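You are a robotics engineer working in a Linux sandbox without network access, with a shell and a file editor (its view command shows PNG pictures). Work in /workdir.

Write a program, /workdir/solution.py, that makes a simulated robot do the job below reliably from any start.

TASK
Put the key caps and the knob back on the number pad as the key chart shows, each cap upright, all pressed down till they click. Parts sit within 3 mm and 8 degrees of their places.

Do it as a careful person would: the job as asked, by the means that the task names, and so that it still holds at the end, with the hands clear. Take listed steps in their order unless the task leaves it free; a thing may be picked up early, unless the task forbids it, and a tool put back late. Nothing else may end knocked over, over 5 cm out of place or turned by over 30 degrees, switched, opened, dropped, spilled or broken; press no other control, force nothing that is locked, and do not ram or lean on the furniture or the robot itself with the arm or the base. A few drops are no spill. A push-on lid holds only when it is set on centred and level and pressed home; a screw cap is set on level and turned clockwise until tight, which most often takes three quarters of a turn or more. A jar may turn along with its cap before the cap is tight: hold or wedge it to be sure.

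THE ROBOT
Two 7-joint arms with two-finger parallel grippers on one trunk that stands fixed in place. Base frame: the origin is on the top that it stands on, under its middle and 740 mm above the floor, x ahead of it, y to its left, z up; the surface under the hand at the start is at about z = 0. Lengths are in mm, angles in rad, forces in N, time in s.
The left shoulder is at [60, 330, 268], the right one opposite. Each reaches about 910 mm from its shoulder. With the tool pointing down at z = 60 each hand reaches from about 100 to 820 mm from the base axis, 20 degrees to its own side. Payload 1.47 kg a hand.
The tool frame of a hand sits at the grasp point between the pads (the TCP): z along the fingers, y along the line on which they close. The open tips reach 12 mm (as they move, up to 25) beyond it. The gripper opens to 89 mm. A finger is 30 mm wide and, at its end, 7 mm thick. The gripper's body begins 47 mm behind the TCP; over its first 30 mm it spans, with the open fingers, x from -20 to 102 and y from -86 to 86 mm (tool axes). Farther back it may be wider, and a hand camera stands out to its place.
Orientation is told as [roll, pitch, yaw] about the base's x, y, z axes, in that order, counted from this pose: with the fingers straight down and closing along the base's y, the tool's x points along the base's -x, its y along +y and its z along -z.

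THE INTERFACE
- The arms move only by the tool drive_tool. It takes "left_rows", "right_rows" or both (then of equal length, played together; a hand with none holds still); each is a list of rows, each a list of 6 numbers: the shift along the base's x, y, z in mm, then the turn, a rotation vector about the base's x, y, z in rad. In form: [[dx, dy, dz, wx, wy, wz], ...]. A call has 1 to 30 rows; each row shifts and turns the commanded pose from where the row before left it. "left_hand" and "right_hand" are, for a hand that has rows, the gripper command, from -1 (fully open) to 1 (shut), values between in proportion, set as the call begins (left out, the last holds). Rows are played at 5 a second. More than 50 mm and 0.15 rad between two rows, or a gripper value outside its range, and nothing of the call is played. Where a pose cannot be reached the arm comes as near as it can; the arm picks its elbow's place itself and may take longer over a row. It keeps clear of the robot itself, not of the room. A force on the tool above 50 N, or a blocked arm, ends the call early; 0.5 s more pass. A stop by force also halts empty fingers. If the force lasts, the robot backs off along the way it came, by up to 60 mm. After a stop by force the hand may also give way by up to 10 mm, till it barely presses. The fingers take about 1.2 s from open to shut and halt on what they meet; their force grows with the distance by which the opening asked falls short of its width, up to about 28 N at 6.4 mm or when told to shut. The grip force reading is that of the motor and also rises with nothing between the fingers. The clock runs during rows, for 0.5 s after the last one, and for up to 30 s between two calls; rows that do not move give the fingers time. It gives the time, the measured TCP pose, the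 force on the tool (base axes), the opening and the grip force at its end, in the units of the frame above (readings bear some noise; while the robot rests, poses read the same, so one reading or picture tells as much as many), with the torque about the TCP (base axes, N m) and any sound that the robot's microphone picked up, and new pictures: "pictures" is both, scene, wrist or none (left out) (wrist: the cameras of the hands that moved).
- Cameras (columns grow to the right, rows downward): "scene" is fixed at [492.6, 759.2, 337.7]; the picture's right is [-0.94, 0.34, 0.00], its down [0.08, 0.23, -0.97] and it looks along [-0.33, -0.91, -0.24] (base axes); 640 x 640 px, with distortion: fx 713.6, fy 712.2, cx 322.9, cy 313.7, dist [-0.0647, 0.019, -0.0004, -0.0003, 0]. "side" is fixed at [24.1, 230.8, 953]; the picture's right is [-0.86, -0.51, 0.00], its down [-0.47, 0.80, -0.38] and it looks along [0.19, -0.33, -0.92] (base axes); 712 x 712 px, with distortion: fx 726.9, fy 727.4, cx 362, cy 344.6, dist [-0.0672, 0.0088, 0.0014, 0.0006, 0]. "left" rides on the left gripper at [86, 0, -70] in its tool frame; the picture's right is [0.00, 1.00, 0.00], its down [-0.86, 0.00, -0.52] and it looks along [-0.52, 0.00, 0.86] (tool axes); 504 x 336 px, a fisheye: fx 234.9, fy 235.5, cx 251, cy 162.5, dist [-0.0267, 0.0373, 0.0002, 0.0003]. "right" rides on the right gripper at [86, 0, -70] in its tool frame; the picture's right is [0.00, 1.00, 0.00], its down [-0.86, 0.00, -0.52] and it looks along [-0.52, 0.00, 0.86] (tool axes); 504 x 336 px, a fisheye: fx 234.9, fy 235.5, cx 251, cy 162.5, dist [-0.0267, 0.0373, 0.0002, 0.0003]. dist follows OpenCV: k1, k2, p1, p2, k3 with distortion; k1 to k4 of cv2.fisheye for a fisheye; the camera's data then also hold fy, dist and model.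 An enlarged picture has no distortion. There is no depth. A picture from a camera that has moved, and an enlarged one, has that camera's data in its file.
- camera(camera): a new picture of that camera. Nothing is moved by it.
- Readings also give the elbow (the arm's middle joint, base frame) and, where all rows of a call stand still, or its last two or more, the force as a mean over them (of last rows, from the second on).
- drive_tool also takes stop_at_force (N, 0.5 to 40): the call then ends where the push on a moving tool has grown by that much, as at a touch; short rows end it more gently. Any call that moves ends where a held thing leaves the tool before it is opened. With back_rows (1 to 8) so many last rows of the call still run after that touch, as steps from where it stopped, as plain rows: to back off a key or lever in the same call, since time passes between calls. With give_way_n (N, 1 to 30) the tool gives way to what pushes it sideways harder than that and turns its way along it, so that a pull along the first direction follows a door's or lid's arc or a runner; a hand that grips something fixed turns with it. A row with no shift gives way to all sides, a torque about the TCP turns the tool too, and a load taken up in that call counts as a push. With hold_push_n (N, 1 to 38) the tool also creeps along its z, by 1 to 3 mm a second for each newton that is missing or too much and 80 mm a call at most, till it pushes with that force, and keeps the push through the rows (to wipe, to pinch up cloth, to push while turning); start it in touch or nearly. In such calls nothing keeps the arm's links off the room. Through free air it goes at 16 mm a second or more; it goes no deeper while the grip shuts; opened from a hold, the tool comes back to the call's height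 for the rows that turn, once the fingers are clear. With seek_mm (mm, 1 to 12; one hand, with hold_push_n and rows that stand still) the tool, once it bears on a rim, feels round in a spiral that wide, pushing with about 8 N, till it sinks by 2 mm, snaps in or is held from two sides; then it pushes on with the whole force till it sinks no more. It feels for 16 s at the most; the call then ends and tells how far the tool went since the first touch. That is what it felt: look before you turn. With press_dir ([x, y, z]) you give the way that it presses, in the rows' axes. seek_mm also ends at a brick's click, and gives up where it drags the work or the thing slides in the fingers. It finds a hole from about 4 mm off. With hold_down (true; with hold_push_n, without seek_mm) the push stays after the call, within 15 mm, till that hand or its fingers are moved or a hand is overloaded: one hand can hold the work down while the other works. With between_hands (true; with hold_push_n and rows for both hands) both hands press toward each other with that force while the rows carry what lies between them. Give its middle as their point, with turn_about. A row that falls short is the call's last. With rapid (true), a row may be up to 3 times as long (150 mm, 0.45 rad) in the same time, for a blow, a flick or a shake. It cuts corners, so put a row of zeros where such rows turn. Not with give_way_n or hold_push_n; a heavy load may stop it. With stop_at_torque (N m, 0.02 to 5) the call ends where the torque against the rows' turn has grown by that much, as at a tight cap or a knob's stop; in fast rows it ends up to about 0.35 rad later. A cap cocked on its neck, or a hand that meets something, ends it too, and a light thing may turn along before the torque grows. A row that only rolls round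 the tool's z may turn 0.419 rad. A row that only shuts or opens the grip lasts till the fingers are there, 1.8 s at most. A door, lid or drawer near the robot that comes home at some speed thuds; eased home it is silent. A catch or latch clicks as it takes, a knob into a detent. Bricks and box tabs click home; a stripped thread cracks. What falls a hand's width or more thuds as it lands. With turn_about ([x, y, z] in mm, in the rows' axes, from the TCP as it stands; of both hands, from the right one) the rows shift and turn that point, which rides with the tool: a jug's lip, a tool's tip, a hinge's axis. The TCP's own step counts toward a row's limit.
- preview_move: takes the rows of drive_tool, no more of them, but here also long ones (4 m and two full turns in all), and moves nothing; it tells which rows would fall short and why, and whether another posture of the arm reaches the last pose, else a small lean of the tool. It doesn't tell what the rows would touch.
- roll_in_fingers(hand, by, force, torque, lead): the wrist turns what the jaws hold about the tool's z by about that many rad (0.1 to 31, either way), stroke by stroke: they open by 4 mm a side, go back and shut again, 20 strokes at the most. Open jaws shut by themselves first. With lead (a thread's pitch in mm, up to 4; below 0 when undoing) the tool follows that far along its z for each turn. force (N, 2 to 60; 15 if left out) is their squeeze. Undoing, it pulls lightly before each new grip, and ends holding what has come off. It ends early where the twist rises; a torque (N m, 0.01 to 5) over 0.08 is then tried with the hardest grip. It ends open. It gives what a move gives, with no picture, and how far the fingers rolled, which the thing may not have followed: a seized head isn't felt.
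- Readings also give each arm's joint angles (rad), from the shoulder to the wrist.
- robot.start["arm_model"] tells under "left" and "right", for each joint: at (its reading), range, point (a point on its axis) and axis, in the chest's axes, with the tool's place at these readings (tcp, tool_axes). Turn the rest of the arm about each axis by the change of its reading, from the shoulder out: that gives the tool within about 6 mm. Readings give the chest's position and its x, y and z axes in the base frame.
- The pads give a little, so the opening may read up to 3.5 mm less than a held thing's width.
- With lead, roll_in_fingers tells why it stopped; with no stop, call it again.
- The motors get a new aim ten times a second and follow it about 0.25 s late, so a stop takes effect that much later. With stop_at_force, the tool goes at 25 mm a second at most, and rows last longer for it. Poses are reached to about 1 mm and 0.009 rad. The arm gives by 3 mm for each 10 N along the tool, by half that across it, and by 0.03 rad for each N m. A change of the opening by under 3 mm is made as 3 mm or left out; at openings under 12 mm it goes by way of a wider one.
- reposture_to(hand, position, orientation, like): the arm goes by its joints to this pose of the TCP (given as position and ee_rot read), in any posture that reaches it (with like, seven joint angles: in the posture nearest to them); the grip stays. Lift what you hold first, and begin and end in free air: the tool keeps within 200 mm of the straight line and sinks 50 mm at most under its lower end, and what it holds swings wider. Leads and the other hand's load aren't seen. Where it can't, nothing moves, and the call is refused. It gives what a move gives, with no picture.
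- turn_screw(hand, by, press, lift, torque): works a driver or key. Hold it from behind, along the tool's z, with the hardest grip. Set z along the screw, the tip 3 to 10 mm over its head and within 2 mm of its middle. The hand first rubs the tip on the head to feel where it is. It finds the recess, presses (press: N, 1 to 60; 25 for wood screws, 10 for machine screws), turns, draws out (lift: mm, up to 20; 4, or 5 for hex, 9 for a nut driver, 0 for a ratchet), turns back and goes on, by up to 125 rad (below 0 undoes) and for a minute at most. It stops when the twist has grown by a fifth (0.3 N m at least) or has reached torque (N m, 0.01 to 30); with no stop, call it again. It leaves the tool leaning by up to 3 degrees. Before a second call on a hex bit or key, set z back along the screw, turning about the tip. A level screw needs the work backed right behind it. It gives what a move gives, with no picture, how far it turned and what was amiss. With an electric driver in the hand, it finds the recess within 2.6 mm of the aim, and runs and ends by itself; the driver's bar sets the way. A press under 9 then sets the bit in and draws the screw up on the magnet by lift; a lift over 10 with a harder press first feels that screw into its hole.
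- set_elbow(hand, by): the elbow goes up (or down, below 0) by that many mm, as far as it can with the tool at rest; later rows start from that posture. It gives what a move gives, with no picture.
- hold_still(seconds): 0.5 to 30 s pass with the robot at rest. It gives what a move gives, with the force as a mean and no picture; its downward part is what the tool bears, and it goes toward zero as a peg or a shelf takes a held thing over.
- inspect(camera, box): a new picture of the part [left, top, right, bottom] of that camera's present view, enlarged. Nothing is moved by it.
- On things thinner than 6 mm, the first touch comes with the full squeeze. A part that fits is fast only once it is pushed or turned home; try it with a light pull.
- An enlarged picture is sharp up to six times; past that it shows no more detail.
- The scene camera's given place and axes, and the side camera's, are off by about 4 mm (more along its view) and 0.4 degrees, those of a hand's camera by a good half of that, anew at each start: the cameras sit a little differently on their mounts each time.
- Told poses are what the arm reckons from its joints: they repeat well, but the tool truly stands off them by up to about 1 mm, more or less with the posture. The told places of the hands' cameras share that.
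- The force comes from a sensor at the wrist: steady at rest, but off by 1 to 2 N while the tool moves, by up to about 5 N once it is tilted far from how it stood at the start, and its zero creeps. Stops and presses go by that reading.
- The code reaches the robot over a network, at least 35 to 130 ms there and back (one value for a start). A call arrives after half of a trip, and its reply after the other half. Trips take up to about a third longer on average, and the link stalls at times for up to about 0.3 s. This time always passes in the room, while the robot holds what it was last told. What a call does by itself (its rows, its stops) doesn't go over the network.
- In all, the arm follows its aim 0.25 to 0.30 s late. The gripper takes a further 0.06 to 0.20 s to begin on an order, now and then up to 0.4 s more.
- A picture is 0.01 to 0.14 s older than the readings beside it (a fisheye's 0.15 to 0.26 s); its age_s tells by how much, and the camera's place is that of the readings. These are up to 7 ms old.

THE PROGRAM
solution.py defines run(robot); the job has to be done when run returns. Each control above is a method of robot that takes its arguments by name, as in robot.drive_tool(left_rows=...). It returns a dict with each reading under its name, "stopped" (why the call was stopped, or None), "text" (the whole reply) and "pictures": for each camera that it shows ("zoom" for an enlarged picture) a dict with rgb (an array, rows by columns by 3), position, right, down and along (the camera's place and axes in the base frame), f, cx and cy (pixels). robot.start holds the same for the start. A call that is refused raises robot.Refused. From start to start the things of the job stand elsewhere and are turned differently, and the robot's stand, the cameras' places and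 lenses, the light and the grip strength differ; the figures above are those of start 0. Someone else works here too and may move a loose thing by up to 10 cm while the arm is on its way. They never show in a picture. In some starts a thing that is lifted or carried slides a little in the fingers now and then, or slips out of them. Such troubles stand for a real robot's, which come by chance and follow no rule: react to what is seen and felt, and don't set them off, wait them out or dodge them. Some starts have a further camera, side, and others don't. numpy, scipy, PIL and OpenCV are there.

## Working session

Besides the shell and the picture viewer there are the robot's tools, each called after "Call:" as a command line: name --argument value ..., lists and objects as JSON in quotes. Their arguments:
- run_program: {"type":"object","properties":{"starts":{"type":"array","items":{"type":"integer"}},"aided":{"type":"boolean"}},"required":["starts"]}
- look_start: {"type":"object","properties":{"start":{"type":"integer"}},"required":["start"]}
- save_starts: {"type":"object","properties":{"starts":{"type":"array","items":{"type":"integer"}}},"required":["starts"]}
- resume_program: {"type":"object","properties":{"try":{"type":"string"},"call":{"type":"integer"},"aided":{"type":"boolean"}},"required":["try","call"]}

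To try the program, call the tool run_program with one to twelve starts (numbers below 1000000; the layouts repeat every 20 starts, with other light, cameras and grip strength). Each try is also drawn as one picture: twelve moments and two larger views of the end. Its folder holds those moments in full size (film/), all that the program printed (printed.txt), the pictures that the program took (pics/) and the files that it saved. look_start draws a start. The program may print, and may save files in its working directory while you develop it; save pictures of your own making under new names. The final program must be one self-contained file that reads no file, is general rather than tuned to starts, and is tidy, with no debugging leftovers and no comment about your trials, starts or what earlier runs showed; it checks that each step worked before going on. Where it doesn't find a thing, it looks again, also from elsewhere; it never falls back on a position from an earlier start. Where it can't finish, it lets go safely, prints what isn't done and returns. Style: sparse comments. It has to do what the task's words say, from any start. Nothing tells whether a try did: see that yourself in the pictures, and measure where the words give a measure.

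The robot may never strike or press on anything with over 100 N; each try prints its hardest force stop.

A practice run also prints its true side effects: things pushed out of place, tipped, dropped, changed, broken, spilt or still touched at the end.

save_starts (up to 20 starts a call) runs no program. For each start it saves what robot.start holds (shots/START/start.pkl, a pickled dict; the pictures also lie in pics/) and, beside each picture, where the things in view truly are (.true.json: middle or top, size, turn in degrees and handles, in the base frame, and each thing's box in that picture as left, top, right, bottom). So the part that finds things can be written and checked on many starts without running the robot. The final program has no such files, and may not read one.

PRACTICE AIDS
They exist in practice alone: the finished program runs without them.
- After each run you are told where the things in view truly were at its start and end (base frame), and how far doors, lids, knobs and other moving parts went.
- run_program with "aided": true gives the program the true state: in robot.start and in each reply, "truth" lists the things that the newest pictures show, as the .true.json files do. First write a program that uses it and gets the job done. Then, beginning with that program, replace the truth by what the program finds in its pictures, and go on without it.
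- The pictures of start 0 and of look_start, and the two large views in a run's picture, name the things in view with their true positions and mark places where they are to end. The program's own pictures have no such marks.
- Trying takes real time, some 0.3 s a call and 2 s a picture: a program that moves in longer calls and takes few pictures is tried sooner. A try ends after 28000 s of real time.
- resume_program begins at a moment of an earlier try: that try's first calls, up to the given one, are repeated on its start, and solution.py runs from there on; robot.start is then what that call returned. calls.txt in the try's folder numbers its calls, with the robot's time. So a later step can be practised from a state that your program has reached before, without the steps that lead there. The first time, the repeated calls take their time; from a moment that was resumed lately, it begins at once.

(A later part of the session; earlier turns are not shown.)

```bash
cd /workdir && cat src/d_job.py
```

```text
# ---------------------------------------------------------------- keeping clear

LOOK_Z, CARRY_Z, HIGH_Z, SURVEY_Z = 110, 80, 330, 400
ROOM_LOW, ROOM_HIGH = np.array([-350, -490]), np.array([700, 700])
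TRUNK_POLE = np.linspace([0, 0, 110], [-110, 0, 790], 25)
PARKED = np.array([1.8, 0, -1.9, 0.95, 0, 2.19, -1.5])


def box_distance(points, middle, half):
    d = abs(points - middle) - half
    return np.linalg.norm(np.maximum(d, 0), axis=-1) + np.minimum(d.max(-1), 0)


class Arms:
    """Chooses postures and ways that miss the room, the chart and the robot itself."""

    def __init__(self, robot):
        self.hands = [Hand(robot, 'left'), Hand(robot, 'right')]
        self.active = None
        self.chart = np.array([385, 0, -np.pi / 2, CARD_LEAN, 0])
        self.chart_span = -900, 900

    def other(self, hand):
        return self.hands[1 - self.hands.index(hand)]

    def chart_distance(self, points):
        along, behind, z = np.moveaxis((points - at_height(self.chart, 0)) @ rotz(self.chart[2]), -1, 0)
        c, s = np.cos(CARD_LEAN), np.sin(CARD_LEAN)
        return np.max([z * s - behind * c, z - CARD_HIGH * c, self.chart_span[0] - along,
                       along - self.chart_span[1]], axis=0)

    def clearance(self, hand, q, other_q):
        model, other = hand.model, self.other(hand).model
        balls = model.spheres(q)
        moving, far, near = model.link > 1, model.link > 4, model.link < 3
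        p = balls[:, moving]
        foot = np.maximum(np.linalg.norm(p[..., :2], axis=-1) - 50, p[..., 2] - 90)
        rest = np.r_[other.spheres(other_q[None])[0], TRUNK_POLE]
        sizes = np.r_[other.radius, np.full(len(TRUNK_POLE), 25)]
        room = np.min([(p[..., :2] - ROOM_LOW).min(-1), (ROOM_HIGH - p[..., :2]).min(-1), self.chart_distance(p),
                       foot, box_distance(p, [-10, 0, 95], [77, 28, 13]),
                       (np.linalg.norm(p[:, :, None] - rest, axis=-1) - sizes).min(-1)], axis=0)
        own = np.linalg.norm(balls[:, far, None] - balls[:, None, near], axis=-1) - model.radius[near]
        return np.minimum((room - model.radius[moving]).min(1), (own.min(-1) - model.radius[far]).min(1))

    def strain(self, hand, q):
        """The cost of postures: small in free room and far from the joints' stops."""
        room = self.clearance(hand, q, PARKED)
        beyond = np.maximum(0, np.maximum(JOINT_LOW - q, q - JOINT_HIGH)).max(1)
        return np.maximum(0, 35 - room) ** 2 / 40 + 100 * (room < 3) + 300 * beyond + 3 * abs(q[:, 2])

    def follow(self, hand, way):
        """For many ways at a time, each a list of (places, axes): the cost and the first posture of each."""
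        count, swivels = len(way[0][1]), (0, 0.45, -0.45, 0.9, -0.9)
        way = [(np.tile(np.broadcast_to(p, (count, 3)), (5, 1)), np.tile(axes, (5, 1, 1))) for p, axes in way]
        first, reached = hand.model.solve(*way[0], np.repeat(swivels, count))
        q, cost = first, self.strain(hand, first)
        for p, axes in way[1:]:
            q = hand.model.step(hand.model.step(q, p, axes), p, axes)
            reached &= np.linalg.norm(hand.model.pose(q)[0] - p, axis=1) < 3
            cost = np.maximum(cost, self.strain(hand, q))
        cost = (cost + 1000 * ~reached).reshape(5, count)
        return cost.min(0), first.reshape(5, count, 7)[cost.argmin(0), range(count)]

    def posture(self, hand, places, axes):
        """The easiest posture for any of the poses, and its cost."""
        cost, q = self.follow(hand, [(places, axes)])
        best = np.argmin(cost + 0.3 * abs(q[:, 6] - hand.joints[6]))
        return q[best], cost[best]

    def travel(self, hand, goal):
        """Takes the hand to a posture, over a higher way where the direct one is tight."""
        def raised(q):
            p, axes = hand.model.pose(q[None])
            return self.posture(hand, at_height(p[0], max(p[0, 2], HIGH_Z)), axes)[0]

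        def room(route):
            stops = [hand.joints] + route
            q = np.concatenate([np.linspace(a, b, 16)[1:] for a, b in zip(stops, stops[1:])])
            return min(self.clearance(hand, q, other_q).min(), hand.model.pose(q)[0][:, 2].min() - 65)

        hand.rise(LOOK_Z)
        other_q = self.other(hand).joints
        enough = min(15, self.clearance(hand, np.array([hand.joints, goal]), other_q).min() - 3)
        route = [goal]
        if room(route) < enough:
            first, last = raised(hand.joints), raised(goal)
            middle = self.posture(hand, np.array([270, hand.model.base[1] / 10, HIGH_Z]),
                                  tool_axes(np.arange(8) * np.pi / 4))[0]
            routes = [route, [first, goal], [last, goal], [middle, goal], [first, last, goal],
                      [first, middle, goal], [middle, last, goal], [first, middle, last, goal]]
            route = max(routes, key=lambda r: min(room(r), enough) - 0.1 * len(r))
            log('   route', len(route), room(route), enough)  #D
            if room(route) < min(enough, 0):
                raise Trouble('there is no free way for the arm')
        for q in route:
            hand.reposture(q)

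    def use(self, hand):
        """Parks the other arm; with None, both."""
        if self.active is not hand:
            for idle in [self.active] if self.active else self.hands[::-1]:
                if idle is not hand:
                    self.travel(idle, PARKED)
            self.active = hand

    def aim(self, hand, eye, pitch, yaws):
        """Brings the hand's camera to eye."""
        axes = tool_axes(np.array(yaws, float), pitch)
        q, cost = self.posture(hand, eye - axes @ CAMERA_AT, axes)
        if cost > 60:
            raise Trouble('the camera cannot get there')
        self.use(hand)
        self.travel(hand, q)
        if hand.gap < 80 and not hand.holding:
            hand.grip(89)


# ---------------------------------------------------------------- finding things

MAP = grid(400, 550, 1) + [300, 0, 14]
CELL = 200


class Scene(Arms):
    """Knows where the chart, the pad and the parts are."""

    def __init__(self, robot):
        super().__init__(robot)
        self.places = dict(USUAL)
        self.pad = None
        self.loose = {}
        self.unclear = []
        self.seated = set()
        self.foreign = np.zeros(MAP.shape[:2], bool)
        self.mapped = np.zeros(MAP.shape[:2], bool)

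    def slot(self, name, z=0.):
        return self.pad[:3] + rotz(self.pad[3]) @ self.places[name] + z * UP

    @property
    def pad_middle(self):
        return self.pad[:3] + rotz(self.pad[3]) @ PAD_MIDDLE

    def study_chart(self):
        for hand, y, z in ((self.hands[0], 60, 380), (self.hands[1], -20, 380), (self.hands[0], 0, 430)):
            try:
                self.aim(hand, np.array([210, y, z]), -0.5, [0.])
            except Trouble as trouble:
                log('chart', trouble)  #D
                continue
            score, chart = find_chart(hand.look())
            log('chart', score, chart)  #D
            if score > 0.7:
                self.chart, self.chart_span = chart, (CARD_LEFT, CARD_RIGHT)
                view = hand.zoom(diagram_points(chart, grid(46, 66, 0.5) + [0, 10, 0]))
                score, places = read_chart(view, chart)
                log('read', score, [n for n in places if (places[n] != USUAL[n]).any()])  #D
                if score > 0.7:
                    self.places = places
                    return
        raise Trouble('the key chart could not be read')

    def view_from_above(self, middle, z, hands, shift=(0, 0)):
        """Brings one of the hands' cameras over middle, or as near to that as it gets."""
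        for pull in (0, 0.3, 0.6):
            eye = at_height(middle[:2] + shift + pull * ([270, 0] - middle[:2]), z)
            for hand in hands:
                bearing = hand.model.bearing(eye)
                try:
                    self.aim(hand, eye, 0.28, bearing + np.array([np.pi, 2, -2, 1.2, -1.2]))
                    return hand
                except Trouble as trouble:
                    log('   above', eye, hand.side, trouble)  #D
        raise Trouble('no camera gets over the place')

    def survey(self, hands, x, z):
        """Maps the whole table."""
        for y in np.array([300, 100, -100, -300]) * np.sign(hands[0].model.base[1]):
            hand = self.view_from_above(np.array([x, y]), z, hands)
            for middle in ([110, y, 14], [310, y, 14], [510, y, 14]):
                self.scan(hand, np.array(middle), CELL / 2 + 6)

    def look_around(self, middle, reach, shift=(0, 0)):
        """Maps the table anew within reach of middle."""
        hands = [self.active] if self.active.holding else [self.active, self.other(self.active)]
        hand = self.view_from_above(middle, 330, hands, shift)
        count = int(np.ceil(reach / (CELL / 2)))
        steps = (np.arange(count) * 2 + 1 - count) * reach / count
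        for x in steps:
            for y in steps:
                self.scan(hand, at_height(middle, 14) + [x, y, 0], reach / count + 6)

    def scan(self, hand, middle, half):
        def inside(p):
            return np.all(abs(p - middle)[..., :2] <= half, -1)

        points = grid(half + 20, half + 20, 1) + np.round(middle)
        if not (self.chart_distance(points[20:-20:20, 20:-20:20]) > 0).any():
            return
        view = hand.zoom(points[::12, ::12])
        foreign, shown, parts = scan_table(view, points, 1)
        rows, columns = np.round((points[..., :2] - MAP[0, 0, :2]) * [1, -1]).astype(int).transpose(2, 0, 1)[::-1]
        fresh = shown & inside(points) & (rows >= 0) & (columns >= 0) & (rows < len(MAP)) & (columns < MAP.shape[1])
        self.foreign[rows[fresh], columns[fresh]] = foreign[fresh]
        self.mapped[rows[fresh], columns[fresh]] = True
        self.unclear = [t for t in self.unclear if not inside(t)]
        for score, name, R, t in parts:
            if not inside(t) or self.chart_distance(t) < 8:
                continue
            if any(np.linalg.norm(view.slide(t, 32)[:2] - self.slot(n)[:2]) < 14 for n in self.seated):
                continue
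            if score < 0.85:
                self.unclear.append(t)
            elif name not in self.seated and score > self.loose.get(name, [0])[0] - 0.04:
                self.loose[name] = score, t, heading(R)

    def see_pad(self, hand, view, pad, reaches, spread):
        for reach in reaches:
            pad, agree = fit_pad(view, pad, pad_marks(view, pad, self.places, self.seated, reach), np.array(spread))
        return pad, agree

    def find_pad(self, hand):
        """Finds the pad's outline on the map and fits it from above."""
        mask = cv2.morphologyEx(self.foreign.astype(np.uint8), cv2.MORPH_CLOSE, np.ones((5, 5)))
        mask = cv2.morphologyEx(mask, cv2.MORPH_OPEN, cv2.getStructuringElement(cv2.MORPH_ELLIPSE, (25, 25)))
        outlines = []
        for contour in cv2.findContours(mask, cv2.RETR_EXTERNAL, cv2.CHAIN_APPROX_SIMPLE)[0]:
            (u, v), size, angle = cv2.minAreaRect(contour)
            yaw = -np.radians(angle) + (np.pi / 2 if size[0] > size[1] else 0)
            outlines.append((abs(np.sort(size) - PAD_SIZE).max(), at_height(MAP[int(v), int(u)], hand.table), yaw))
        for misfit, middle, yaw in sorted(outlines, key=lambda o: o[0])[:2]:
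            if misfit > 35:
                break
            view = self.overlook(hand, middle)
            fits = [self.see_pad(hand, view, np.r_[middle - rotz(a) @ PAD_MIDDLE, wrap(a)], (9, 5), (3, 0.1))
                    for a in (yaw, yaw + np.pi)]
            pad, agree = max(fits, key=lambda f: len(f[1]))
            log('pad', misfit, [len(f[1]) for f in fits], pad)  #D
            if len(agree) >= 15:
                self.pad = np.r_[pad[:2], hand.table, pad[3]]
                return True
        return False

    def overlook(self, hand, middle):
        self.view_from_above(middle, 290, [hand])
        return hand.zoom(grid(80, 80, 1 / 80) + at_height(middle, 25))

    def gauge(self, hand):
        """Finds how the camera sits on the hand, from the pad as seen from opposite sides."""
        if hand.gauged:
            return
        middle, seen = at_height(self.pad_middle, LOOK_Z), []
        for turns in ([1.6, 1.2, 2.1], [-1.6, -1.2, -2.1]):
            axes = tool_axes(hand.model.bearing(middle) + np.array(turns))
            eye = middle + axes[0] @ CAMERA_AT * [0.7, 0.7, 1]
            self.aim(hand, eye, 0., hand.model.bearing(middle) + np.array(turns))
            view = hand.zoom(grid(62, 62, 1 / 62) + at_height(middle, 25))
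            pad, agree = self.see_pad(hand, view, self.pad, (9, 4), (4, 0.05))
            log('gauge', hand.side, pad, len(agree))  #D
            if len(agree) < 13:
                self.pad = None
                raise Trouble('the pad is not where it was seen')
            seen.append((view.tool[:2, :2], pad))
        solved = np.linalg.solve(np.block([[np.eye(2), -tool] for tool, _ in seen]), np.r_[seen[0][1][:2], seen[1][1][:2]])
        hand.offset = hand.offset + np.r_[solved[2:], (seen[0][1][2] + pad[2]) / 2 - hand.table]
        hand.gauged = True
        self.pad = np.r_[solved[:2], hand.table, pad[3]]
        log('gauged', hand.offset, self.pad)  #D

    def clutter(self, name):
        """Points on the table that the fingers have to miss when they take the part."""
        points = MAP[::2, ::2][self.foreign[::2, ::2]]
        points = points[np.linalg.norm(points - self.loose[name][1], axis=1) < 90]
        outlines = []
        for n, (_, t, yaw) in self.loose.items():
            points = points[box_distance(((points - t) @ rotz(yaw))[:, :2], 0, SIZE[n][:2] / 2) > 9]
            if n != name:
                outlines.append((grid(1, 1, 3) * SIZE[n] / 2).reshape(-1, 3) @ rotz(yaw).T + t)
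        return np.concatenate([points, np.full((1, 3), 1e4)] + outlines)

    def free_spots(self, near):
        """Bare places in the middle of the table, the roomiest and nearest first."""
        taken = self.foreign | ~self.mapped
        for _, t, _ in self.loose.values():
            taken |= np.linalg.norm(MAP - t, axis=-1) < 15
        room = cv2.distanceTransform((~taken).astype(np.uint8), cv2.DIST_L2, 5)[::15, ::15]
        spots = MAP[::15, ::15]
        cost = 8 * np.maximum(0, 50 - room) + np.linalg.norm(spots - near, axis=-1) / 2
        cost += 5 * np.maximum(0, 90 - self.chart_distance(spots)) + 5 * np.maximum(0, box_distance(spots[..., :2], [290, -30], [110, 130]))
        return spots.reshape(-1, 3)[np.argsort(cost.ravel())]


# ---------------------------------------------------------------- the job

TRIES = 6


def grip_depth(name):
    """Fingers are wider than a key's place, so they hold only the top of a part."""
    return 4.5 if name == 'knob' else 2.85


class Job(Scene):
    def __init__(self, robot):
        super().__init__(robot)
        self.failures = dict.fromkeys(USUAL, 0)

    def grip_costs(self, name, quarters):
        """How little room the fingers have beside the part."""
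        _, top, yaw = self.loose[name]
        clutter, costs = self.clutter(name) - top, []
        for k in quarters:
            span = SIZE[name][int(k) % 2]
            local = abs(clutter @ tool_axes(yaw + (k + 1) * np.pi / 2))[:, :2]
            free = min(box_distance(local, 0, [15, span / 2 + 11]).min(), box_distance(local, 0, [9, span / 2 + 17]).min())
            costs.append(max(0, 8 - free) ** 2 / 4)
        return np.array(costs)

    def plan(self, hand, name):
        """The best (cost, posture over the part, quarter turns of the grip) to take it to its place."""
        _, top, yaw = self.loose[name]
        quarters = np.array([k for k in np.arange(0, 4, 0.5 if name == 'knob' else 1) if SIZE[name][int(k) % 2] < 20])
        first, last = yaw + (quarters + 1) * np.pi / 2, self.pad[3] + (np.floor(quarters) + 1) * np.pi / 2
        start, end = at_height(top, CARRY_Z), at_height(self.slot(name), CARRY_Z)
        twist = hand.model.twist(start, first, end, last)
        way = [(at_height(top, z), tool_axes(first)) for z in (LOOK_Z, 65, 25, CARRY_Z)]
        way += [(start + (end - start) * s, tool_axes(first + twist * s)) for s in np.linspace(0, 1, 11)[1:]]
        cost, over = self.follow(hand, way + [(at_height(end, 56), tool_axes(last))])
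        cost += self.grip_costs(name, quarters) + 0.5 * abs(twist) + 0.05 * max(0, np.linalg.norm(top - hand.model.base) - 600)
        best = np.argmin(cost)
        return cost[best], over[best], quarters[best]

    def plan_fetch(self, hand, name):
        """The best (cost, posture, quarter turns, pitch) to take the part with the tool leaning."""
        _, top, yaw = self.loose[name]
        quarters = np.arange(0, 4, 0.5 if name == 'knob' else 1)
        fit, pitches = np.tile(self.grip_costs(name, quarters), 5), np.repeat([0, 0.25, -0.25, 0.5, -0.5], len(quarters))
        quarters = np.tile(quarters, 5)
        axes = np.array([tool_axes(yaw + (k + 1) * np.pi / 2, pitch) for k, pitch in zip(quarters, pitches)])
        low = at_height(top, 0) + np.array([leaning_grip(a) for a in axes])
        cost, over = self.follow(hand, [(low + z * UP, axes) for z in (90, 45, 0)])
        cost += fit + 4 * abs(pitches) + 100 * ((low + axes @ CAMERA_AT)[:, 2] < 55)
        best = np.argmin(cost)
        return cost[best], over[best], quarters[best], pitches[best]

    def check_part(self, hand, name):
        """Brings the part's place up to date from close by."""
        known, top, yaw = self.loose.pop(name)
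        top = at_height(top, hand.table + SIZE[name][2])
        view = hand.zoom(grid(26, 26, 1 / 26) + top)
        if name == 'knob':
            seen = find_knob(view, top, 12)
        else:
            score, found, R, seen = read_cap(view, name in TEAL, rotz(yaw), top, 9, np.radians([-10, 0, 10]))
            log('  look', name, found, score, seen, seen - top, np.degrees(heading(R)))  #D
            seen, yaw = seen if found == name and score > 0.88 else None, heading(R)
        if seen is None:
            raise Trouble('it is not where it was seen')
        self.loose[name] = known, seen, yaw
        return seen, yaw

    def close_on(self, hand, name, span):
        hand.grip(span - 5.8)
        if not span - 4.4 < hand.gap < span + 1.5:
            raise Trouble('the grip missed')
        hand.holding = name
        top = self.loose.pop(name)[1]
        self.foreign[np.linalg.norm((MAP - top)[..., :2], axis=-1) < SIZE[name].max() / 2 + 12] = False

    def pick(self, hand, name, posture, quarters):
        """Takes the part by its top; gives its (axes, top) in tool axes."""
        span, height = SIZE[name][int(quarters) % 2], SIZE[name][2]
        hand.rise(LOOK_Z, gap=span + 9)
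        self.travel(hand, posture)
        top, yaw = self.check_part(hand, name)
        hand.move(at_height(top, 46), wrap(yaw + (quarters + 1) * np.pi / 2 - hand.yaw), pace=22)
        if not hand.feel_down(6, hand.tips - hand.table - 3) or abs(hand.tips - hand.table) > 2.5:
            raise Trouble('the fingers did not get down beside it')
        table = hand.tips
        hand.touches.append(table)
        z = table + height - grip_depth(name) + tip_reach(span - 3)
        for k in range(5):
            hand.move(at_height(top, z + 3))
            hand.move(at_height(top, z))
            if -0.35 < hand.position[2] - z < 0.3:
                break
        log('  table', table, 'z err', hand.position[2] - z, k, 'xy', hand.position[:2] - top[:2])  #D
        self.close_on(hand, name, span)
        return hand.axes.T @ rotz(yaw), hand.axes.T @ (at_height(top, table + height) - hand.position)

    def fetch(self, hand, name, posture, quarters, pitch):
        """Moves a part that is hard to get at to a free place."""
        span = SIZE[name][int(quarters) % 2]
        self.use(hand)
        hand.rise(LOOK_Z, gap=span + 11)
        self.travel(hand, posture)
        top, yaw = self.check_part(hand, name)
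        axes = tool_axes(yaw + (quarters + 1) * np.pi / 2, pitch)
        low = at_height(top, hand.table) + leaning_grip(axes)
        hand.move(low + 25 * UP, wrap(yaw + (quarters + 1) * np.pi / 2 - hand.yaw), level=False, pace=22)
        if hand.feel_down(0, 25):
            raise Trouble('the fingers did not get down beside it')
        self.close_on(hand, name, span)
        held = hand.axes.T @ rotz(yaw), hand.axes.T @ (top - hand.position)
        self.put_down(hand, name, held, pitch)

    def put_down(self, hand, name, held, pitch=0.):
        """Stands the held part on a free place of the table."""
        hand.rise(LOOK_Z)
        axes = tool_axes(np.arange(8) * np.pi / 4, pitch)
        for spot in self.free_spots(hand.position)[:30]:
            low = at_height(spot, hand.table + SIZE[name][2]) - axes @ held[1]
            cost, over = self.follow(hand, [(low + z * UP, axes) for z in (85, 40, 0)])
            if cost.min() < 20:
                break
        best = np.argmin(cost)
        self.travel(hand, over[best])
        hand.move(low[best] + 22 * UP, pace=22)
        hand.feel_down(8, 18)
        top = hand.position + hand.axes @ held[1]
        hand.release()
        self.loose[name] = 0.9, top, heading(hand.axes @ held[0])
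        log('  put down', name, top)  #D
        hand.rise(LOOK_Z)

    def check_grip(self, hand, name, view, held):
        """The held part's (axes, top) in tool axes, as the camera shows it."""
        R, top = hand.axes @ held[0], hand.position + hand.axes @ held[1]
        if name == 'knob':
            top = find_held_knob(view, top)
        else:
            score, seen, R, top = read_cap(view, name in TEAL, R, top, 5, np.radians([-8, 0, 8]))
            free = fit_legend(view, name, R, top, 0.2, 3)  #D
            log('  held', seen, score, hand.axes.T @ (top - hand.position), 'was', held[1], 'free', free[0], hand.axes.T @ (free[3] - hand.position), np.degrees(rotvec(R.T @ free[2])), 'gap', hand.gap)  #D
            top = top if seen == name and score > 0.85 else None
        if top is None:
            raise Trouble('it does not sit right in the fingers')
        return hand.axes.T @ R, hand.axes.T @ (top - hand.position)

    def check_pad(self, hand, view):
        pad = np.r_[self.pad[:2], hand.pad_level, self.pad[3]]
        marks = pad_marks(view, pad, self.places, self.seated, 6)
        free, agree = fit_pad(view, pad, marks, np.array([1, 0.01]))
        if len(agree) < 2 or np.linalg.norm(free[:2] - pad[:2]) > 4:
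            log('  pad', free - pad, len(marks), len(agree))  #D
            self.pad = None
            raise Trouble('the pad is not where it was seen')
        sink = 0.3 * (free[2] - pad[2])
        hand.offset[2] += sink
        view.eye[2] -= sink
        self.pad = fit_pad(view, pad, marks, np.array([0.01, 0.01]))[0]
        log('  pad', self.pad - pad, 'free z', free[2] - pad[2], np.degrees(self.pad[3]), len(marks), len(agree))  #D

    def carry(self, hand, name, quarters, held):
        hand.move(at_height(hand.position, CARRY_Z), pace=15)
        yaw = self.pad[3] + (int(quarters) + 1) * np.pi / 2
        end = at_height(self.slot(name) - tool_axes(yaw) @ held[1], CARRY_Z)
        hand.move(end, hand.model.twist(hand.position, hand.yaw, end, yaw), pace=25)

    def set_on(self, hand, name, held):
        """Lowers the part till its stem is in it."""
        def bottom():
            return hand.position + hand.axes @ (held[1] + held[0] @ -UP * SIZE[name][2])

        over, home = (32, 23.5) if name == 'knob' else (24.5, max(21.3, SEAT_Z + 25 - held[1][2] + 0.45))
        for offset in ((0, 0), (1.2, 0), (-1.2, 0), (0, 1.2), (0, -1.2), (2.3, 0), (-2.3, 0)):
            aim = self.slot(name) + hand.axes @ np.r_[offset, 0]
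            turn = 0 if name == 'knob' else wrap(self.pad[3] - heading(hand.axes @ held[0]))
            if bottom()[2] < over + 3:
                hand.rise(hand.position[2] + over + 6 - bottom()[2])
            hand.move(hand.position + aim + (over + 5) * UP - bottom(), turn, stop_at_force=8)
            hand.move(hand.position + aim + over * UP - bottom(), stop_at_force=8)
            miss = bottom() - self.slot(name)  #D
            touched = hand.feel_down(over - SEAT_Z + 1)
            log('  set', offset, miss, touched, bottom() - self.slot(name), 'home', home, hand.reading('force'))  #D
            if touched and bottom()[2] - self.pad[2] < home:
                return
        raise Trouble('it does not go onto its stem')

    def stands(self, hand, name):
        top = self.slot(name, SEAT_Z + SIZE[name][2] + 1)
        view = hand.zoom(grid(20, 20, 1 / 20) + top)
        if name == 'knob':
            seen = find_knob(view, top, 4)
            log('  stands', None if seen is None else seen - top)  #D
            return seen is not None
        score, seen, R, t = read_cap(view, name in TEAL, rotz(self.pad[3]), top, 4)
        log('  stands', seen, score, hand.axes.T @ (t - top), np.degrees(wrap(heading(R) - self.pad[3])))  #D
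        return seen == name and score > 0.85 and np.linalg.norm(t - top) < 3

    def press(self, hand, name):
        """Presses the part with the shut fingers, harder step by step, till it clicks."""
        top = self.slot(name, SEAT_Z + SIZE[name][2])
        hand.grip(0)
        hand.move(top + (tip_reach(0) + 4.5) * UP)
        hand.feel_down(6)
        height = hand.tips - top[2]  #D
        for _ in range(16):
            force = hand.reading('force')
            if hand.clicked or force[2] > 44 or not -1.5 < hand.tips - top[2] < 3.5:
                break
            hand.drive([[force[0] / 10, force[1] / 10, -1.6, 0, 0, 0], [0] * 6])
        log('  press', height, hand.tips - top[2], hand.reading('force'), hand.clicked)  #D
        if hand.clicked and name != 'knob' and abs(hand.tips - top[2]) < 1:
            hand.levels.append(hand.tips + 0.25 - SEAT_Z - SIZE[name][2])
        return hand.clicked

    def fit_part(self, hand, name, posture, quarters):
        self.use(hand)
        self.gauge(hand)
        held = self.pick(hand, name, posture, quarters)
        hand.clicked = False
        try:
            self.carry(hand, name, quarters, held)
            view = hand.zoom([grid(38, 38, 1 / 38) + p for p in (self.slot(name, 25), (self.slot(name, 50) + self.pad_middle) / 2)])
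            self.check_pad(hand, view)
            held = self.check_grip(hand, name, view, held)
            self.set_on(hand, name, held)
        except Trouble as trouble:
            log('TROUBLE held', name, trouble, hand.position, hand.gap)  #D
            hand.zoom(grid(40, 40, 1 / 40) + hand.position - 40 * UP)  #D
            if hand.gap > 13.6:
                self.put_down(hand, name, held)
            raise
        hand.release()
        hand.move(hand.position + 14 * UP)
        if not self.stands(hand, name):
            raise Trouble('it does not stand on its stem')
        if not self.press(hand, name):
            raise Trouble('it does not click')
        self.seated.add(name)

    def next_step(self, names):
        """The easiest thing to do next: its part, method and arguments."""
        hands = [self.active, self.other(self.active)]
        names = sorted(names, key=self.failures.get)
        plans = []
        for hand in hands:
            for name in names:
                cost, *how = self.plan(hand, name)
                plans.append((cost, name, self.fit_part, hand, how))
                if cost < 12:
                    return plans[-1]
        for hand in hands:
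            cost, *how = self.plan_fetch(hand, names[0])
            plans.append((cost + 15, names[0], self.fetch, hand, how))
        return min((p for p in plans if p[1] == names[0]), key=lambda p: p[0])

    def work(self):
        self.study_chart()
        self.survey(self.hands, 300, SURVEY_Z)
        log('found', len(self.loose), 'missing', [n for n in USUAL if n not in self.loose], self.unclear)  #D
        for n, v in self.loose.items():  #D
            log('   ', n, v[0], v[1], np.degrees(v[2]))  #D
        surveys = [(self.hands[::-1], 330, 430), (self.hands, 220, 380), (self.hands, 380, 420)]
        for _ in range(80):
            todo = [n for n in USUAL if n not in self.seated and self.failures[n] < TRIES]
            names = [n for n in todo if n in self.loose]
            if not todo:
                break
            if not names or self.pad is None and not self.find_pad(self.active):
                if not surveys:
                    break
                self.survey(*surveys.pop(0))
                log('survey again', list(self.loose), self.unclear)  #D
                continue
            cost, name, method, hand, how = self.next_step([n for n in names if n != 'knob'] or names)
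            log('==', name, method.__name__, hand.side, cost, *how, hand.reply['clock'])  #D
            if cost > 100:
                self.failures[name] = TRIES
                continue
            origin, pad = self.loose[name][1], self.pad_middle
            try:
                method(hand, name, *how)
            except Trouble as trouble:
                log('TROUBLE', name, trouble)  #D
                self.failures[name] += 1
                dropped = hand.position if hand.holding else None
                hand.release()
                if self.pad is None:
                    self.look_around(pad, 190)
                else:
                    self.look_around(origin if dropped is None else dropped, 130)
                log('  now', name, self.loose.get(name), self.unclear)  #D
        self.overlook(self.active, self.pad_middle)


def run(robot):
    job = Job(robot)
    try:
        job.work()
    except Trouble as trouble:
        print('Stopped:', trouble)
    print('Not done:', [n for n in USUAL if n not in job.seated])
```

```bash
cd /workdir && cat devlib.py mont.py drops.py brief.sh build.py src/dev.py; cat tmp/t4.py; cat tmp/t_plan4.py; ls runs; ls runs/014* | head -50; ls shots/0 shots/0/pics
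```

```text
import sys,json,glob,re,os
sys.path.insert(0,'/workdir')
from solution import *
from tools_montage import montage
def load(f,offset=np.zeros(3)):
    d=json.load(open(f[:-4]+'.json'))
    d['rgb']=cv2.imread(f)[...,::-1].copy()
    return View(d,np.array(offset,float))
def bgr(a): return np.clip(a,0,255).astype(np.uint8)[...,::-1].copy()
import sys,glob,cv2
from tools_montage import montage
# usage: mont.py cols scale files...
fs=sys.argv[3:]
montage([cv2.imread(f) for f in fs],int(sys.argv[1]),'tmp/m.png',float(sys.argv[2]),[f.split('/')[-1][:-4] for f in fs])
# montage of the pictures following each drop
import sys
from devlib import *
ims=[];labs=[]
for d in sys.argv[1:]:
    t=open(d+'/printed.txt').read()
    P=[np.array(m.split(),float) for m in re.findall(r"left the tool.*?'\] \[(.*?)\]",t)]
    fs=sorted(glob.glob(d+'/pics/*zoom.png')); V=[load(f) for f in fs]
    for p in P:
        i=int(np.argmin([np.linalg.norm(v.eye-v.tool@CAMERA_AT-p)-0.001*k for k,v in enumerate(V)]))
        for k in range(i,min(i+5,len(fs))):
            ims.append(cv2.imread(fs[k])); labs.append(d[-7:]+' '+fs[k][-12:-9])
montage(ims,5,'tmp/m.png',0.55,labs)
#!/bin/bash
# non-routine lines of the runs given
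for d in "$@"; do echo "##### $d"; grep -v -E "^    [0-9A-Za-z+/-]+ [01]\.|heard: snap|^  (table|pad \[|held|set \(0, 0\)|stands [0-9A-Za-z+/-]+ 0.9|press.*True|look .* 0.9|knob held)|^gauge |^== [^ ]+ fit_part (left|right) [0-9]\.|^   route" $d/printed.txt | sed -E 's/array\(//g; s/np\.float(32|64)//g; s/ +/ /g; s/, 14\. \]\)/]/g' | cut -c1-${W:-170}; done
import sys,re
files=['a_head','b_vision','c_arm','d_job']
s=''.join(open(f'src/{f}.py').read() for f in files).replace('@@GLYPHS@@',open('tmp/glyphs.txt').read().strip())
mode=sys.argv[1] if len(sys.argv)>1 else 'dev'
if mode=='final':
    s=''.join(l for l in s.splitlines(True) if not l.rstrip().endswith('#D'))
else:
    s+=open('src/dev.py').read()
    if len(sys.argv)>2: s+=open(sys.argv[2]).read()
open('solution.py','w').write(s)


np.set_printoptions(precision=2, suppress=True, linewidth=200)
def log(*a):
    print(*[round(float(x), 3) if isinstance(x, (float, np.floating)) else x for x in a])
from devlib import *
import pickle
np.set_printoptions(precision=2,suppress=True,linewidth=220)
def ch(c):
    l=np.log(np.asarray(c)+3.); return np.array([l[...,0]-l[...,1],l[...,2]-l[...,1],l[...,1]]).T
for d in ['runs/013_start0']+[f'runs/014_start{s}' for s in range(1,7)]:
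    s=int(d.split('start')[1]); _,things=pickle.load(open(f'tmp/lay{s}.pkl','rb'))
    fs=sorted(glob.glob(d+'/pics/*zoom.png'))[1:12]
    out={}; W=[]
    for f in fs:
        v=load(f)
        for t in things.values():
            c=np.array(t['centre']); top=at_height(c,14)
            if not v.shows(top,30) or not v.before_fingers(top): continue
            ring=v.sample((np.array([[np.cos(a),np.sin(a),0] for a in np.linspace(0,6.28,60)])*(100 if 'pad' in t['name'] else 28)+top)[None])[0]
            ring=ring[ring.sum(1)>0]
            w=np.median(ch(ring),0); W.append(w)
            r={'number pad':30,'volume knob':3,'key cap':5,'long key cap':5}.get(t['name'])
            if r is None: continue
            p=v.sample(grid(r,r,2)+top).reshape(-1,3)
            if t['name']=='key cap': p=p[p[:,1]>np.percentile(p[:,1],60)]
            if t['name']=='long key cap': p=p[p[:,0]<np.percentile(p[:,0],40)]
            out.setdefault(t['name'],[]).append(np.median(ch(p),0)-w)
    W=np.array(W); print(d,'wood',np.median(W,0),W.min(0),W.max(0))
    for n,a in out.items(): a=np.array(a); print('   ',n.ljust(14),np.median(a,0),a.min(0),a.max(0))
import sys,pickle,json,glob,time
sys.path.insert(0,'/workdir')
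from solution import *
class R: pass
for s in range(20):
    r=R(); r.start=pickle.load(open(f'shots/{s}/start.pkl','rb'))
    job=Job(r)
    best,things=pickle.load(open(f'tmp/lay{s}.pkl','rb'))
    job.chart=best[1]; job.chart_span=(CARD_LEFT,CARD_RIGHT)
    names=['knob','Esc','Num','/','x','-','7','8','9','+','4','5','6','1','2']
    small=[n for n in names if n not in('knob','+')]
    for t in things.values():
        c=np.array(t['centre']); yaw=np.radians(t['yaw'])
        if t['name']=='number pad': job.pad=np.r_[at_height(c,0)-rotz(yaw)@PAD_MIDDLE,yaw]
        elif t['name']=='volume knob': job.loose['knob']=(1,at_height(c,18),0)
        elif t['name']=='long key cap': job.loose['+']=(1,at_height(c,14),yaw)
        elif t['name']=='key cap': job.loose[small.pop(0)]=(1,at_height(c,14),yaw)
    if s==0:
        for h in job.hands: print(h.model.pose(PARKED[None]), job.clearance(h,PARKED[None],PARKED), [job.clearance(h,np.linspace(h.joints,PARKED,20),job.other(h).joints).min()])
    out=[];t0=time.time()
    for n in job.loose:
        c=[job.plan(h,n)[0] for h in job.hands]
        if min(c)>12:
            f=[job.plan_fetch(h,n) for h in job.hands]
            out.append(f"{n}@{job.loose[n][1][:2].astype(int)}:{c[0]:.0f}/{c[1]:.0f} F {f[0][0]:.0f}({f[0][3]})/{f[1][0]:.0f}({f[1][3]})")
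    print(s,'pad',job.pad[:2].astype(int),' '.join(out),round(time.time()-t0,1))
002_start13
003_start0
004_start0
005_start0
006_start0
007_start0
008_start0
009_start0
010_start0
011_start0
012_start0
013_start0
014_start1
014_start2
014_start3
014_start4
014_start5
014_start6
runs/014_start1:
calls.txt
film
film.png
pics
printed.txt
solution.py

runs/014_start2:
calls.txt
film
film.png
pics
printed.txt
solution.py

runs/014_start3:
calls.txt
film
film.png
pics
printed.txt
solution.py

runs/014_start4:
calls.txt
film
film.png
pics
printed.txt
solution.py

runs/014_start5:
calls.txt
film
film.png
pics
printed.txt
solution.py

runs/014_start6:
calls.txt
film
film.png
pics
printed.txt
solution.py
shots/0:
pics
start.pkl

shots/0/pics:
000_left.json
000_left.png
000_left.true.json
000_right.json
000_right.png
000_right.true.json
000_scene.json
000_scene.png
000_scene.true.json
000_side.json
000_side.png
000_side.true.json
```

View /workdir/start0/pics/000_side.png

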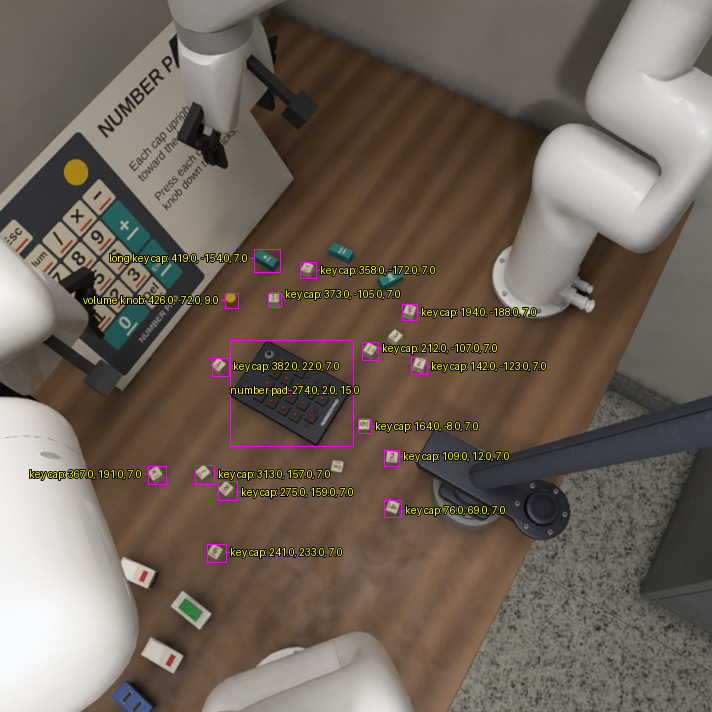

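```bash
cd /workdir && W=200 ./brief.sh runs/014_start2 runs/014_start3 runs/014_start4 | head -190
```

```text
##### runs/014_start2
chart 0.923 [532.34 66.82 -1.57 0.49 2.14]
read 0.952 []
found 15 missing ['+', 'Enter', '0', 'knob'] [[340.97, 374.33], [369.17, 373.71], [250.33, -25.36], [370.97, -32.97], [ 423.77, -138.55], [ 418.79, -239.87]]
pad 2.558 [18, 10] [305.23 -15.95 0.16 -1.43]
gauged [-0.67 0.43 0.15] [305.6 -15.34 0. -1.43]
TROUBLE Num the grip missed
 now Num ((0.97158206), [203.47, 22.73], (-0.8471736580036346)) [[340.97, 374.33], [369.17, 373.71], [370.97, -32.97], [ 423.77, -138.55], [ 418.79, -239.87], [241.7 , -21.42]]
 ['stopped in row 1 (left hand): the held thing left the tool; the commanded pose is now the measured one'] [285.2 -7.5 68.7]
TROUBLE held 2 stopped in row 1 (left hand): the held thing left the tool; the commanded pose is now the measured one [285.2 -7.5 68.7] 11.2
TROUBLE 2 stopped in row 1 (left hand): the held thing left the tool; the commanded pose is now the measured one
 now 2 ((0.9279915), [285.41, -9.35], (-1.4327769606005574)) [[340.97, 374.33], [369.17, 373.71], [ 423.77, -138.55], [ 418.79, -239.87], [243.64, -25.11], [373.57, -35.98]]
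 set (1.2, 0) [ 1.93 0.76 25.03] True [ 1.93 -0.34 22.53] home 21.79 [0.8 0.3 0.9]
 set (-1.2, 0) [-1.2 0.15 24.73] True [-1.4 -0.56 22.13] home 21.79 [0.4 0.1 1.5]
 set (0, 1.2) [-0.22 -1.46 24.35] True [ 0.09 -1.33 21.65] home 21.79 [0.8 0.5 0.6]
gauged [ 3.42 -0.28 -1.95] [305.95 -15.52 0. -1.42]
== 2 fit_part left 53.583 [ 0.98 -0.02 0. 2.44 0. 0.72 1.12] 2 546.3
 look 2 5 0.641 [277.71 -9.17 14.53] [-7.7 0.18 0. ] -83.425
TROUBLE 2 it is not where it was seen
 now 2 ((0.9301961), [286.35, -8.74], (-1.4840466947710815)) [[340.97, 374.33], [369.17, 373.71], [ 423.77, -138.55], [ 418.79, -239.87], [246.25, -32.44], [242.72, -15.06], [374.37, -35.75]]
== 2 fit_part left 58.575 [ 0.98 -0.02 0. 2.44 0. 0.72 1.07] 2 643.2
 look 2 5 0.64 [277.81 -8.34 14.53] [-8.54 0.4 0. ] -84.107
TROUBLE 2 it is not where it was seen
 now 2 ((0.9294338), [286.45, -8.68], (-1.4833766266228352)) [[340.97, 374.33], [369.17, 373.71], [ 423.77, -138.55], [ 418.79, -239.87], [244.37, -24.9 ], [374.49, -35.68]]
== 2 fit_part left 58.925 [ 0.98 -0.02 0. 2.44 0. 0.72 1.07] 2 657.6
 look 2 5 0.639 [277.53 -8.57 14.53] [-8.92 0.12 0. ] -84.02
TROUBLE 2 it is not where it was seen
 now 2 ((0.92863184), [286.38, -8.86], (-1.4827920789080802)) [[340.97, 374.33], [369.17, 373.71], [ 423.77, -138.55], [ 418.79, -239.87], [243.24, -18.45], [374.44, -35.9 ]]
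== 2 fit_part left 57.62 [ 0.98 -0.02 0. 2.44 0. 0.72 1.07] 2 671.9
 look 2 5 0.639 [277.23 -9.2 14.53] [-9.15 -0.34 0. ] -84.164
TROUBLE 2 it is not where it was seen
 now 2 ((0.9313962), [286.57, -8.65], (-1.4821659978019004)) [[340.97, 374.33], [369.17, 373.71], [ 423.77, -138.55], [ 418.79, -239.87], [243.34, -17.71], [242.4 , -14.81], [374.6 , -35.62]]
== 2 fit_part left 59.125 [ 0.98 -0.02 0. 2.44 0. 0.72 1.07] 2 685.9
 look 2 5 0.778 [295.84 -6.46 14.53] [9.27 2.19 0. ] -82.124
TROUBLE 2 it is not where it was seen
 now 2 ((0.92853934), [286.38, -8.48], (-1.4813098552208177)) [[340.97, 374.33], [369.17, 373.71], [ 423.77, -138.55], [ 418.79, -239.87], [243.44, -19.43], [374.46, -35.42]]
 reposture off [-0.1 -0. 0. 0.95 0. 2.19 -1.5 ] [ 0.89 -0.01 -0.98 0.95 -0.01 2.19 -1.49]
survey again ['2', '0', '+', 'knob', 'Enter'] [[251.04, -25.45], [370.63, -32.11], [339.06, 364.61], [377.94, 364.11]]
 set (1.2, 0) [ 0.51 -1.13 24.95] True [ 0.11 -1.33 22.05] home 21.609 [1. 0.3 0.9]
 set (-1.2, 0) [-0.4 0.6 24.55] True [-0.3 0.6 21.75] home 21.609 [ 0.9 -0.5 1.3]
 set (0, 1.2) [-1.89 -0.6 24.55] True [-1.29 -0.6 22.05] home 21.609 [1.6 0.6 0.6]
 set (0, -1.2) [ 1.19 0.49 24.65] True [ 1.49 -0.01 22.25] home 21.609 [1.1 0.5 0.5]
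 set (2.3, 0) [ 0.28 -2.15 24.25] True [-0.11 -2.02 22.15] home 21.609 [0.8 0.9 0.5]
 set (-2.3, 0) [-0.79 2.67 25.15] True [-0.89 2.87 23.15] home 21.609 [1. 0.6 0.7]
TROUBLE held 0 it does not go onto its stem [264.9 2.2 59.6] 14.4
 put down 0 [185.92 -4.98 14.76]
TROUBLE 0 it does not go onto its stem
 now 0 (0.9, [185.92, -4.98, 14.76]), (-2.3507902452170866)) [[251.04, -25.45], [370.63, -32.11], [339.06, 364.61], [377.94, 364.11]]
 set (1.2, 0) [ 0.88 -1.39 24.23] True [ 0.38 -1.29 21.93] home 21.489 [0.8 0.3 1.3]
 set (-1.2, 0) [ 0. 0.7 24.54] True [-0.33 0.46 21.84] home 21.489 [1. 0. 1.]
 set (0, 1.2) [-1.02 0.11 24.53] True [-0.92 -0.09 21.93] home 21.489 [1.2 0. 1. ]
 set (0, -1.2) [ 1.2 0.67 24.83] True [ 0.8 0.37 22.03] home 21.489 [1.1 0.1 1. ]
 set (2.3, 0) [-0.11 -2.13 24.43] True [-0.1 -1.8 22.34] home 21.489 [1.1 0.9 0. ]
 set (-2.3, 0) [ 0.39 3.07 24.73] True [ 0.39 2.97 23.23] home 21.489 [1.3 0.2 0.3]
TROUBLE held 0 it does not go onto its stem [265.9 2.9 59.8] 14.4
 put down 0 [184.89 9.41 14.84]
TROUBLE 0 it does not go onto its stem
 now 0 ((0.9793774), [185.12, 9.67], (-0.781701040614293)) [[370.63, -32.11], [339.06, 364.61], [377.94, 364.11], [250.62, -26.13], [303.84, -46.63]]
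 set (1.2, 0) [ 0.45 -1.19 25.03] True [ 0.55 -1.09 21.83] home 21.3 [1. 0.5 0.3]
 set (-1.2, 0) [-0. 0.98 24.33] True [-0. 0.68 21.53] home 21.3 [1.1 0.2 1.1]
 set (0, 1.2) [-0.96 0.35 24.23] True [-0.56 0.05 21.23] home 21.3 [1.6 0.7 1.1]
 stands [ 0.13 -0.36 -0. ]
Not done: ['2']
##### runs/014_start3
chart 0.906 [493.05 97.49 -1.44 0.51 1.64]
read 0.959 []
found 19 missing [] [[340.23, 378.63], [268.99, 314.4 ], [288.57, 24.39], [406.17, -30.87]]
pad 3.351 [10, 18] [350.12 7.03 -5.61 -1.76]
gauged [ 4.71 0.64 -4.04] [348.23 4.72 0. -1.76]
 set (1.2, 0) [-0.57 -0.95 23.83] True [-0.05 -0.14 20.34] home 21.692 [0.3 2.4 1.4]
 reposture off [ 1.13 -0.02 0. 2.44 -0. 0.72 1.63] [ 0.84 -0.02 0.28 2.44 0.01 0.72 1.62]
 reposture off [ 0.88 -0.03 0. 2.45 -0. 0.72 1.08] [ 1.21 -0.03 -0.33 2.45 -0.01 0.72 1.09]
 reposture off [ 0.81 -0.03 0. 2.45 -0. 0.72 -1.08] [ 1.14 -0.03 -0.33 2.44 -0.01 0.72 -1.07]
gauged [ 1.9 0.88 -3.09] [351.17 5.68 0. -1.76]
 ['stopped in row 8 (right hand): the held thing left the tool; the commanded pose is now the measured one'] [206.8 108.1 80.3]
TROUBLE held 4 stopped in row 8 (right hand): the held thing left the tool; the commanded pose is now the measured one [206.8 108.1 80.3] 12.3
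TROUBLE 4 stopped in row 8 (right hand): the held thing left the tool; the commanded pose is now the measured one
 now 4 ((0.98635495), [196.44, 184.8 ], (-1.061474842093456)) [[340.23, 378.63], [268.99, 314.4 ], [406.17, -30.87], [288.85, 24.09]]
 ['stopped in row 19 (right hand): the held thing left the tool; the commanded pose is now the measured one'] [311.5 2.6 80.2]
TROUBLE held Del stopped in row 19 (right hand): the held thing left the tool; the commanded pose is now the measured one [311.5 2.6 80.2] 12.3
TROUBLE Del stopped in row 19 (right hand): the held thing left the tool; the commanded pose is now the measured one
 now Del None [[340.23, 378.63], [268.99, 314.4 ], [289.88, 20.91], [338.82, -21.5 ]]
== 6 fit_part right 41.466 [ 1.34 0.38 0. 1.9 -0. 0.86 2.3 ] 3 700.2
TROUBLE held 6 stopped in row 2 (right hand): the force on the tool changed by as much as was asked; the commanded pose now lies on the row's line, as far along as the tool got [348.7 -2.6 68.3] 14.8
 put down 6 [349.79 -94.48 14.15]
TROUBLE 6 stopped in row 2 (right hand): the force on the tool changed by as much as was asked; the commanded pose now lies on the row's line, as far along as the tool got
 now 6 (0.9, [349.79, -94.48, 14.15]), (3.1396624028624007)) [[340.23, 378.63], [289.88, 20.91], [338.82, -21.5 ], [281.25, 312.29]]
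 look 4 None 0.0 [196.44 184.8 14.06] [0. 0. 0.] -60.818
TROUBLE 4 it is not where it was seen
 now 4 None [[340.23, 378.63], [289.88, 20.91], [338.82, -21.5 ], [279.95, 312.22]]
TROUBLE 6 the fingers did not get down beside it
 now 6 ((0.99387264), [352.32, -93.93], (3.14044966591311)) [[340.23, 378.63], [279.95, 312.22], [290.38, 22.56], [408.06, -30.96]]
== 4 fit_part right 29.553 [ 0.64 -0.07 0. 2.49 -0. 0.72 -2.46] 3 776.3
 stands None
TROUBLE knob it does not stand on its stem
 now knob None [[340.23, 378.63], [279.95, 312.22], [290.38, 22.56], [ 527.59, -194.33]]
survey again [] [[ 525.97, -195.53], [11.95, 13.06], [291.33, 24.22], [295.21, -0.51], [341.76, 368.92], [276.92, 299.33], [271.03, 306.51]]
survey again [] [[356.68, 372.7 ], [370.36, 374.14], [280.5 , 312.16], [275.94, 304.48], [287.02, 22.46], [ 28.54, -398.99]]
survey again [] [[350.41, 375.03], [261.29, 296.45], [266.99, 304.18], [287.46, 18.47]]
Not done: ['Del', 'knob']
##### runs/014_start4
chart it found no way there; nothing moved
chart 0.918 [443.49 -4.12 -1.53 0.5 4.49]
read 0.959 []
found 18 missing ['knob'] [[351.21, 376.01], [374.93, 365.16], [202.6 , -13.87], [329.87, -34.7 ]]
pad 1.305 [18, 10] [265.52 -15. 1.65 -1.48]
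gauged [ 1.01 -1. 2.21] [265.01 -16.49 0. -1.48]
gauged [ 1.34 0.67 -0.29] [264.03 -16.83 0. -1.48]
survey again [] [[200.79, -18.67], [327.35, -37.01], [ 6.94, 17.13], [337.74, 375.79]]
survey again [] [[357.35, 375.05], [370.47, 376.43], [279.51, 304.33], [276.4 , 306.67], [ 33.8 , -396.51]]
survey again [] [[337.81, 371.2 ], [262.59, 315.06], [267.39, 306.59], [326.47, -37.38]]
Not done: ['knob']
```

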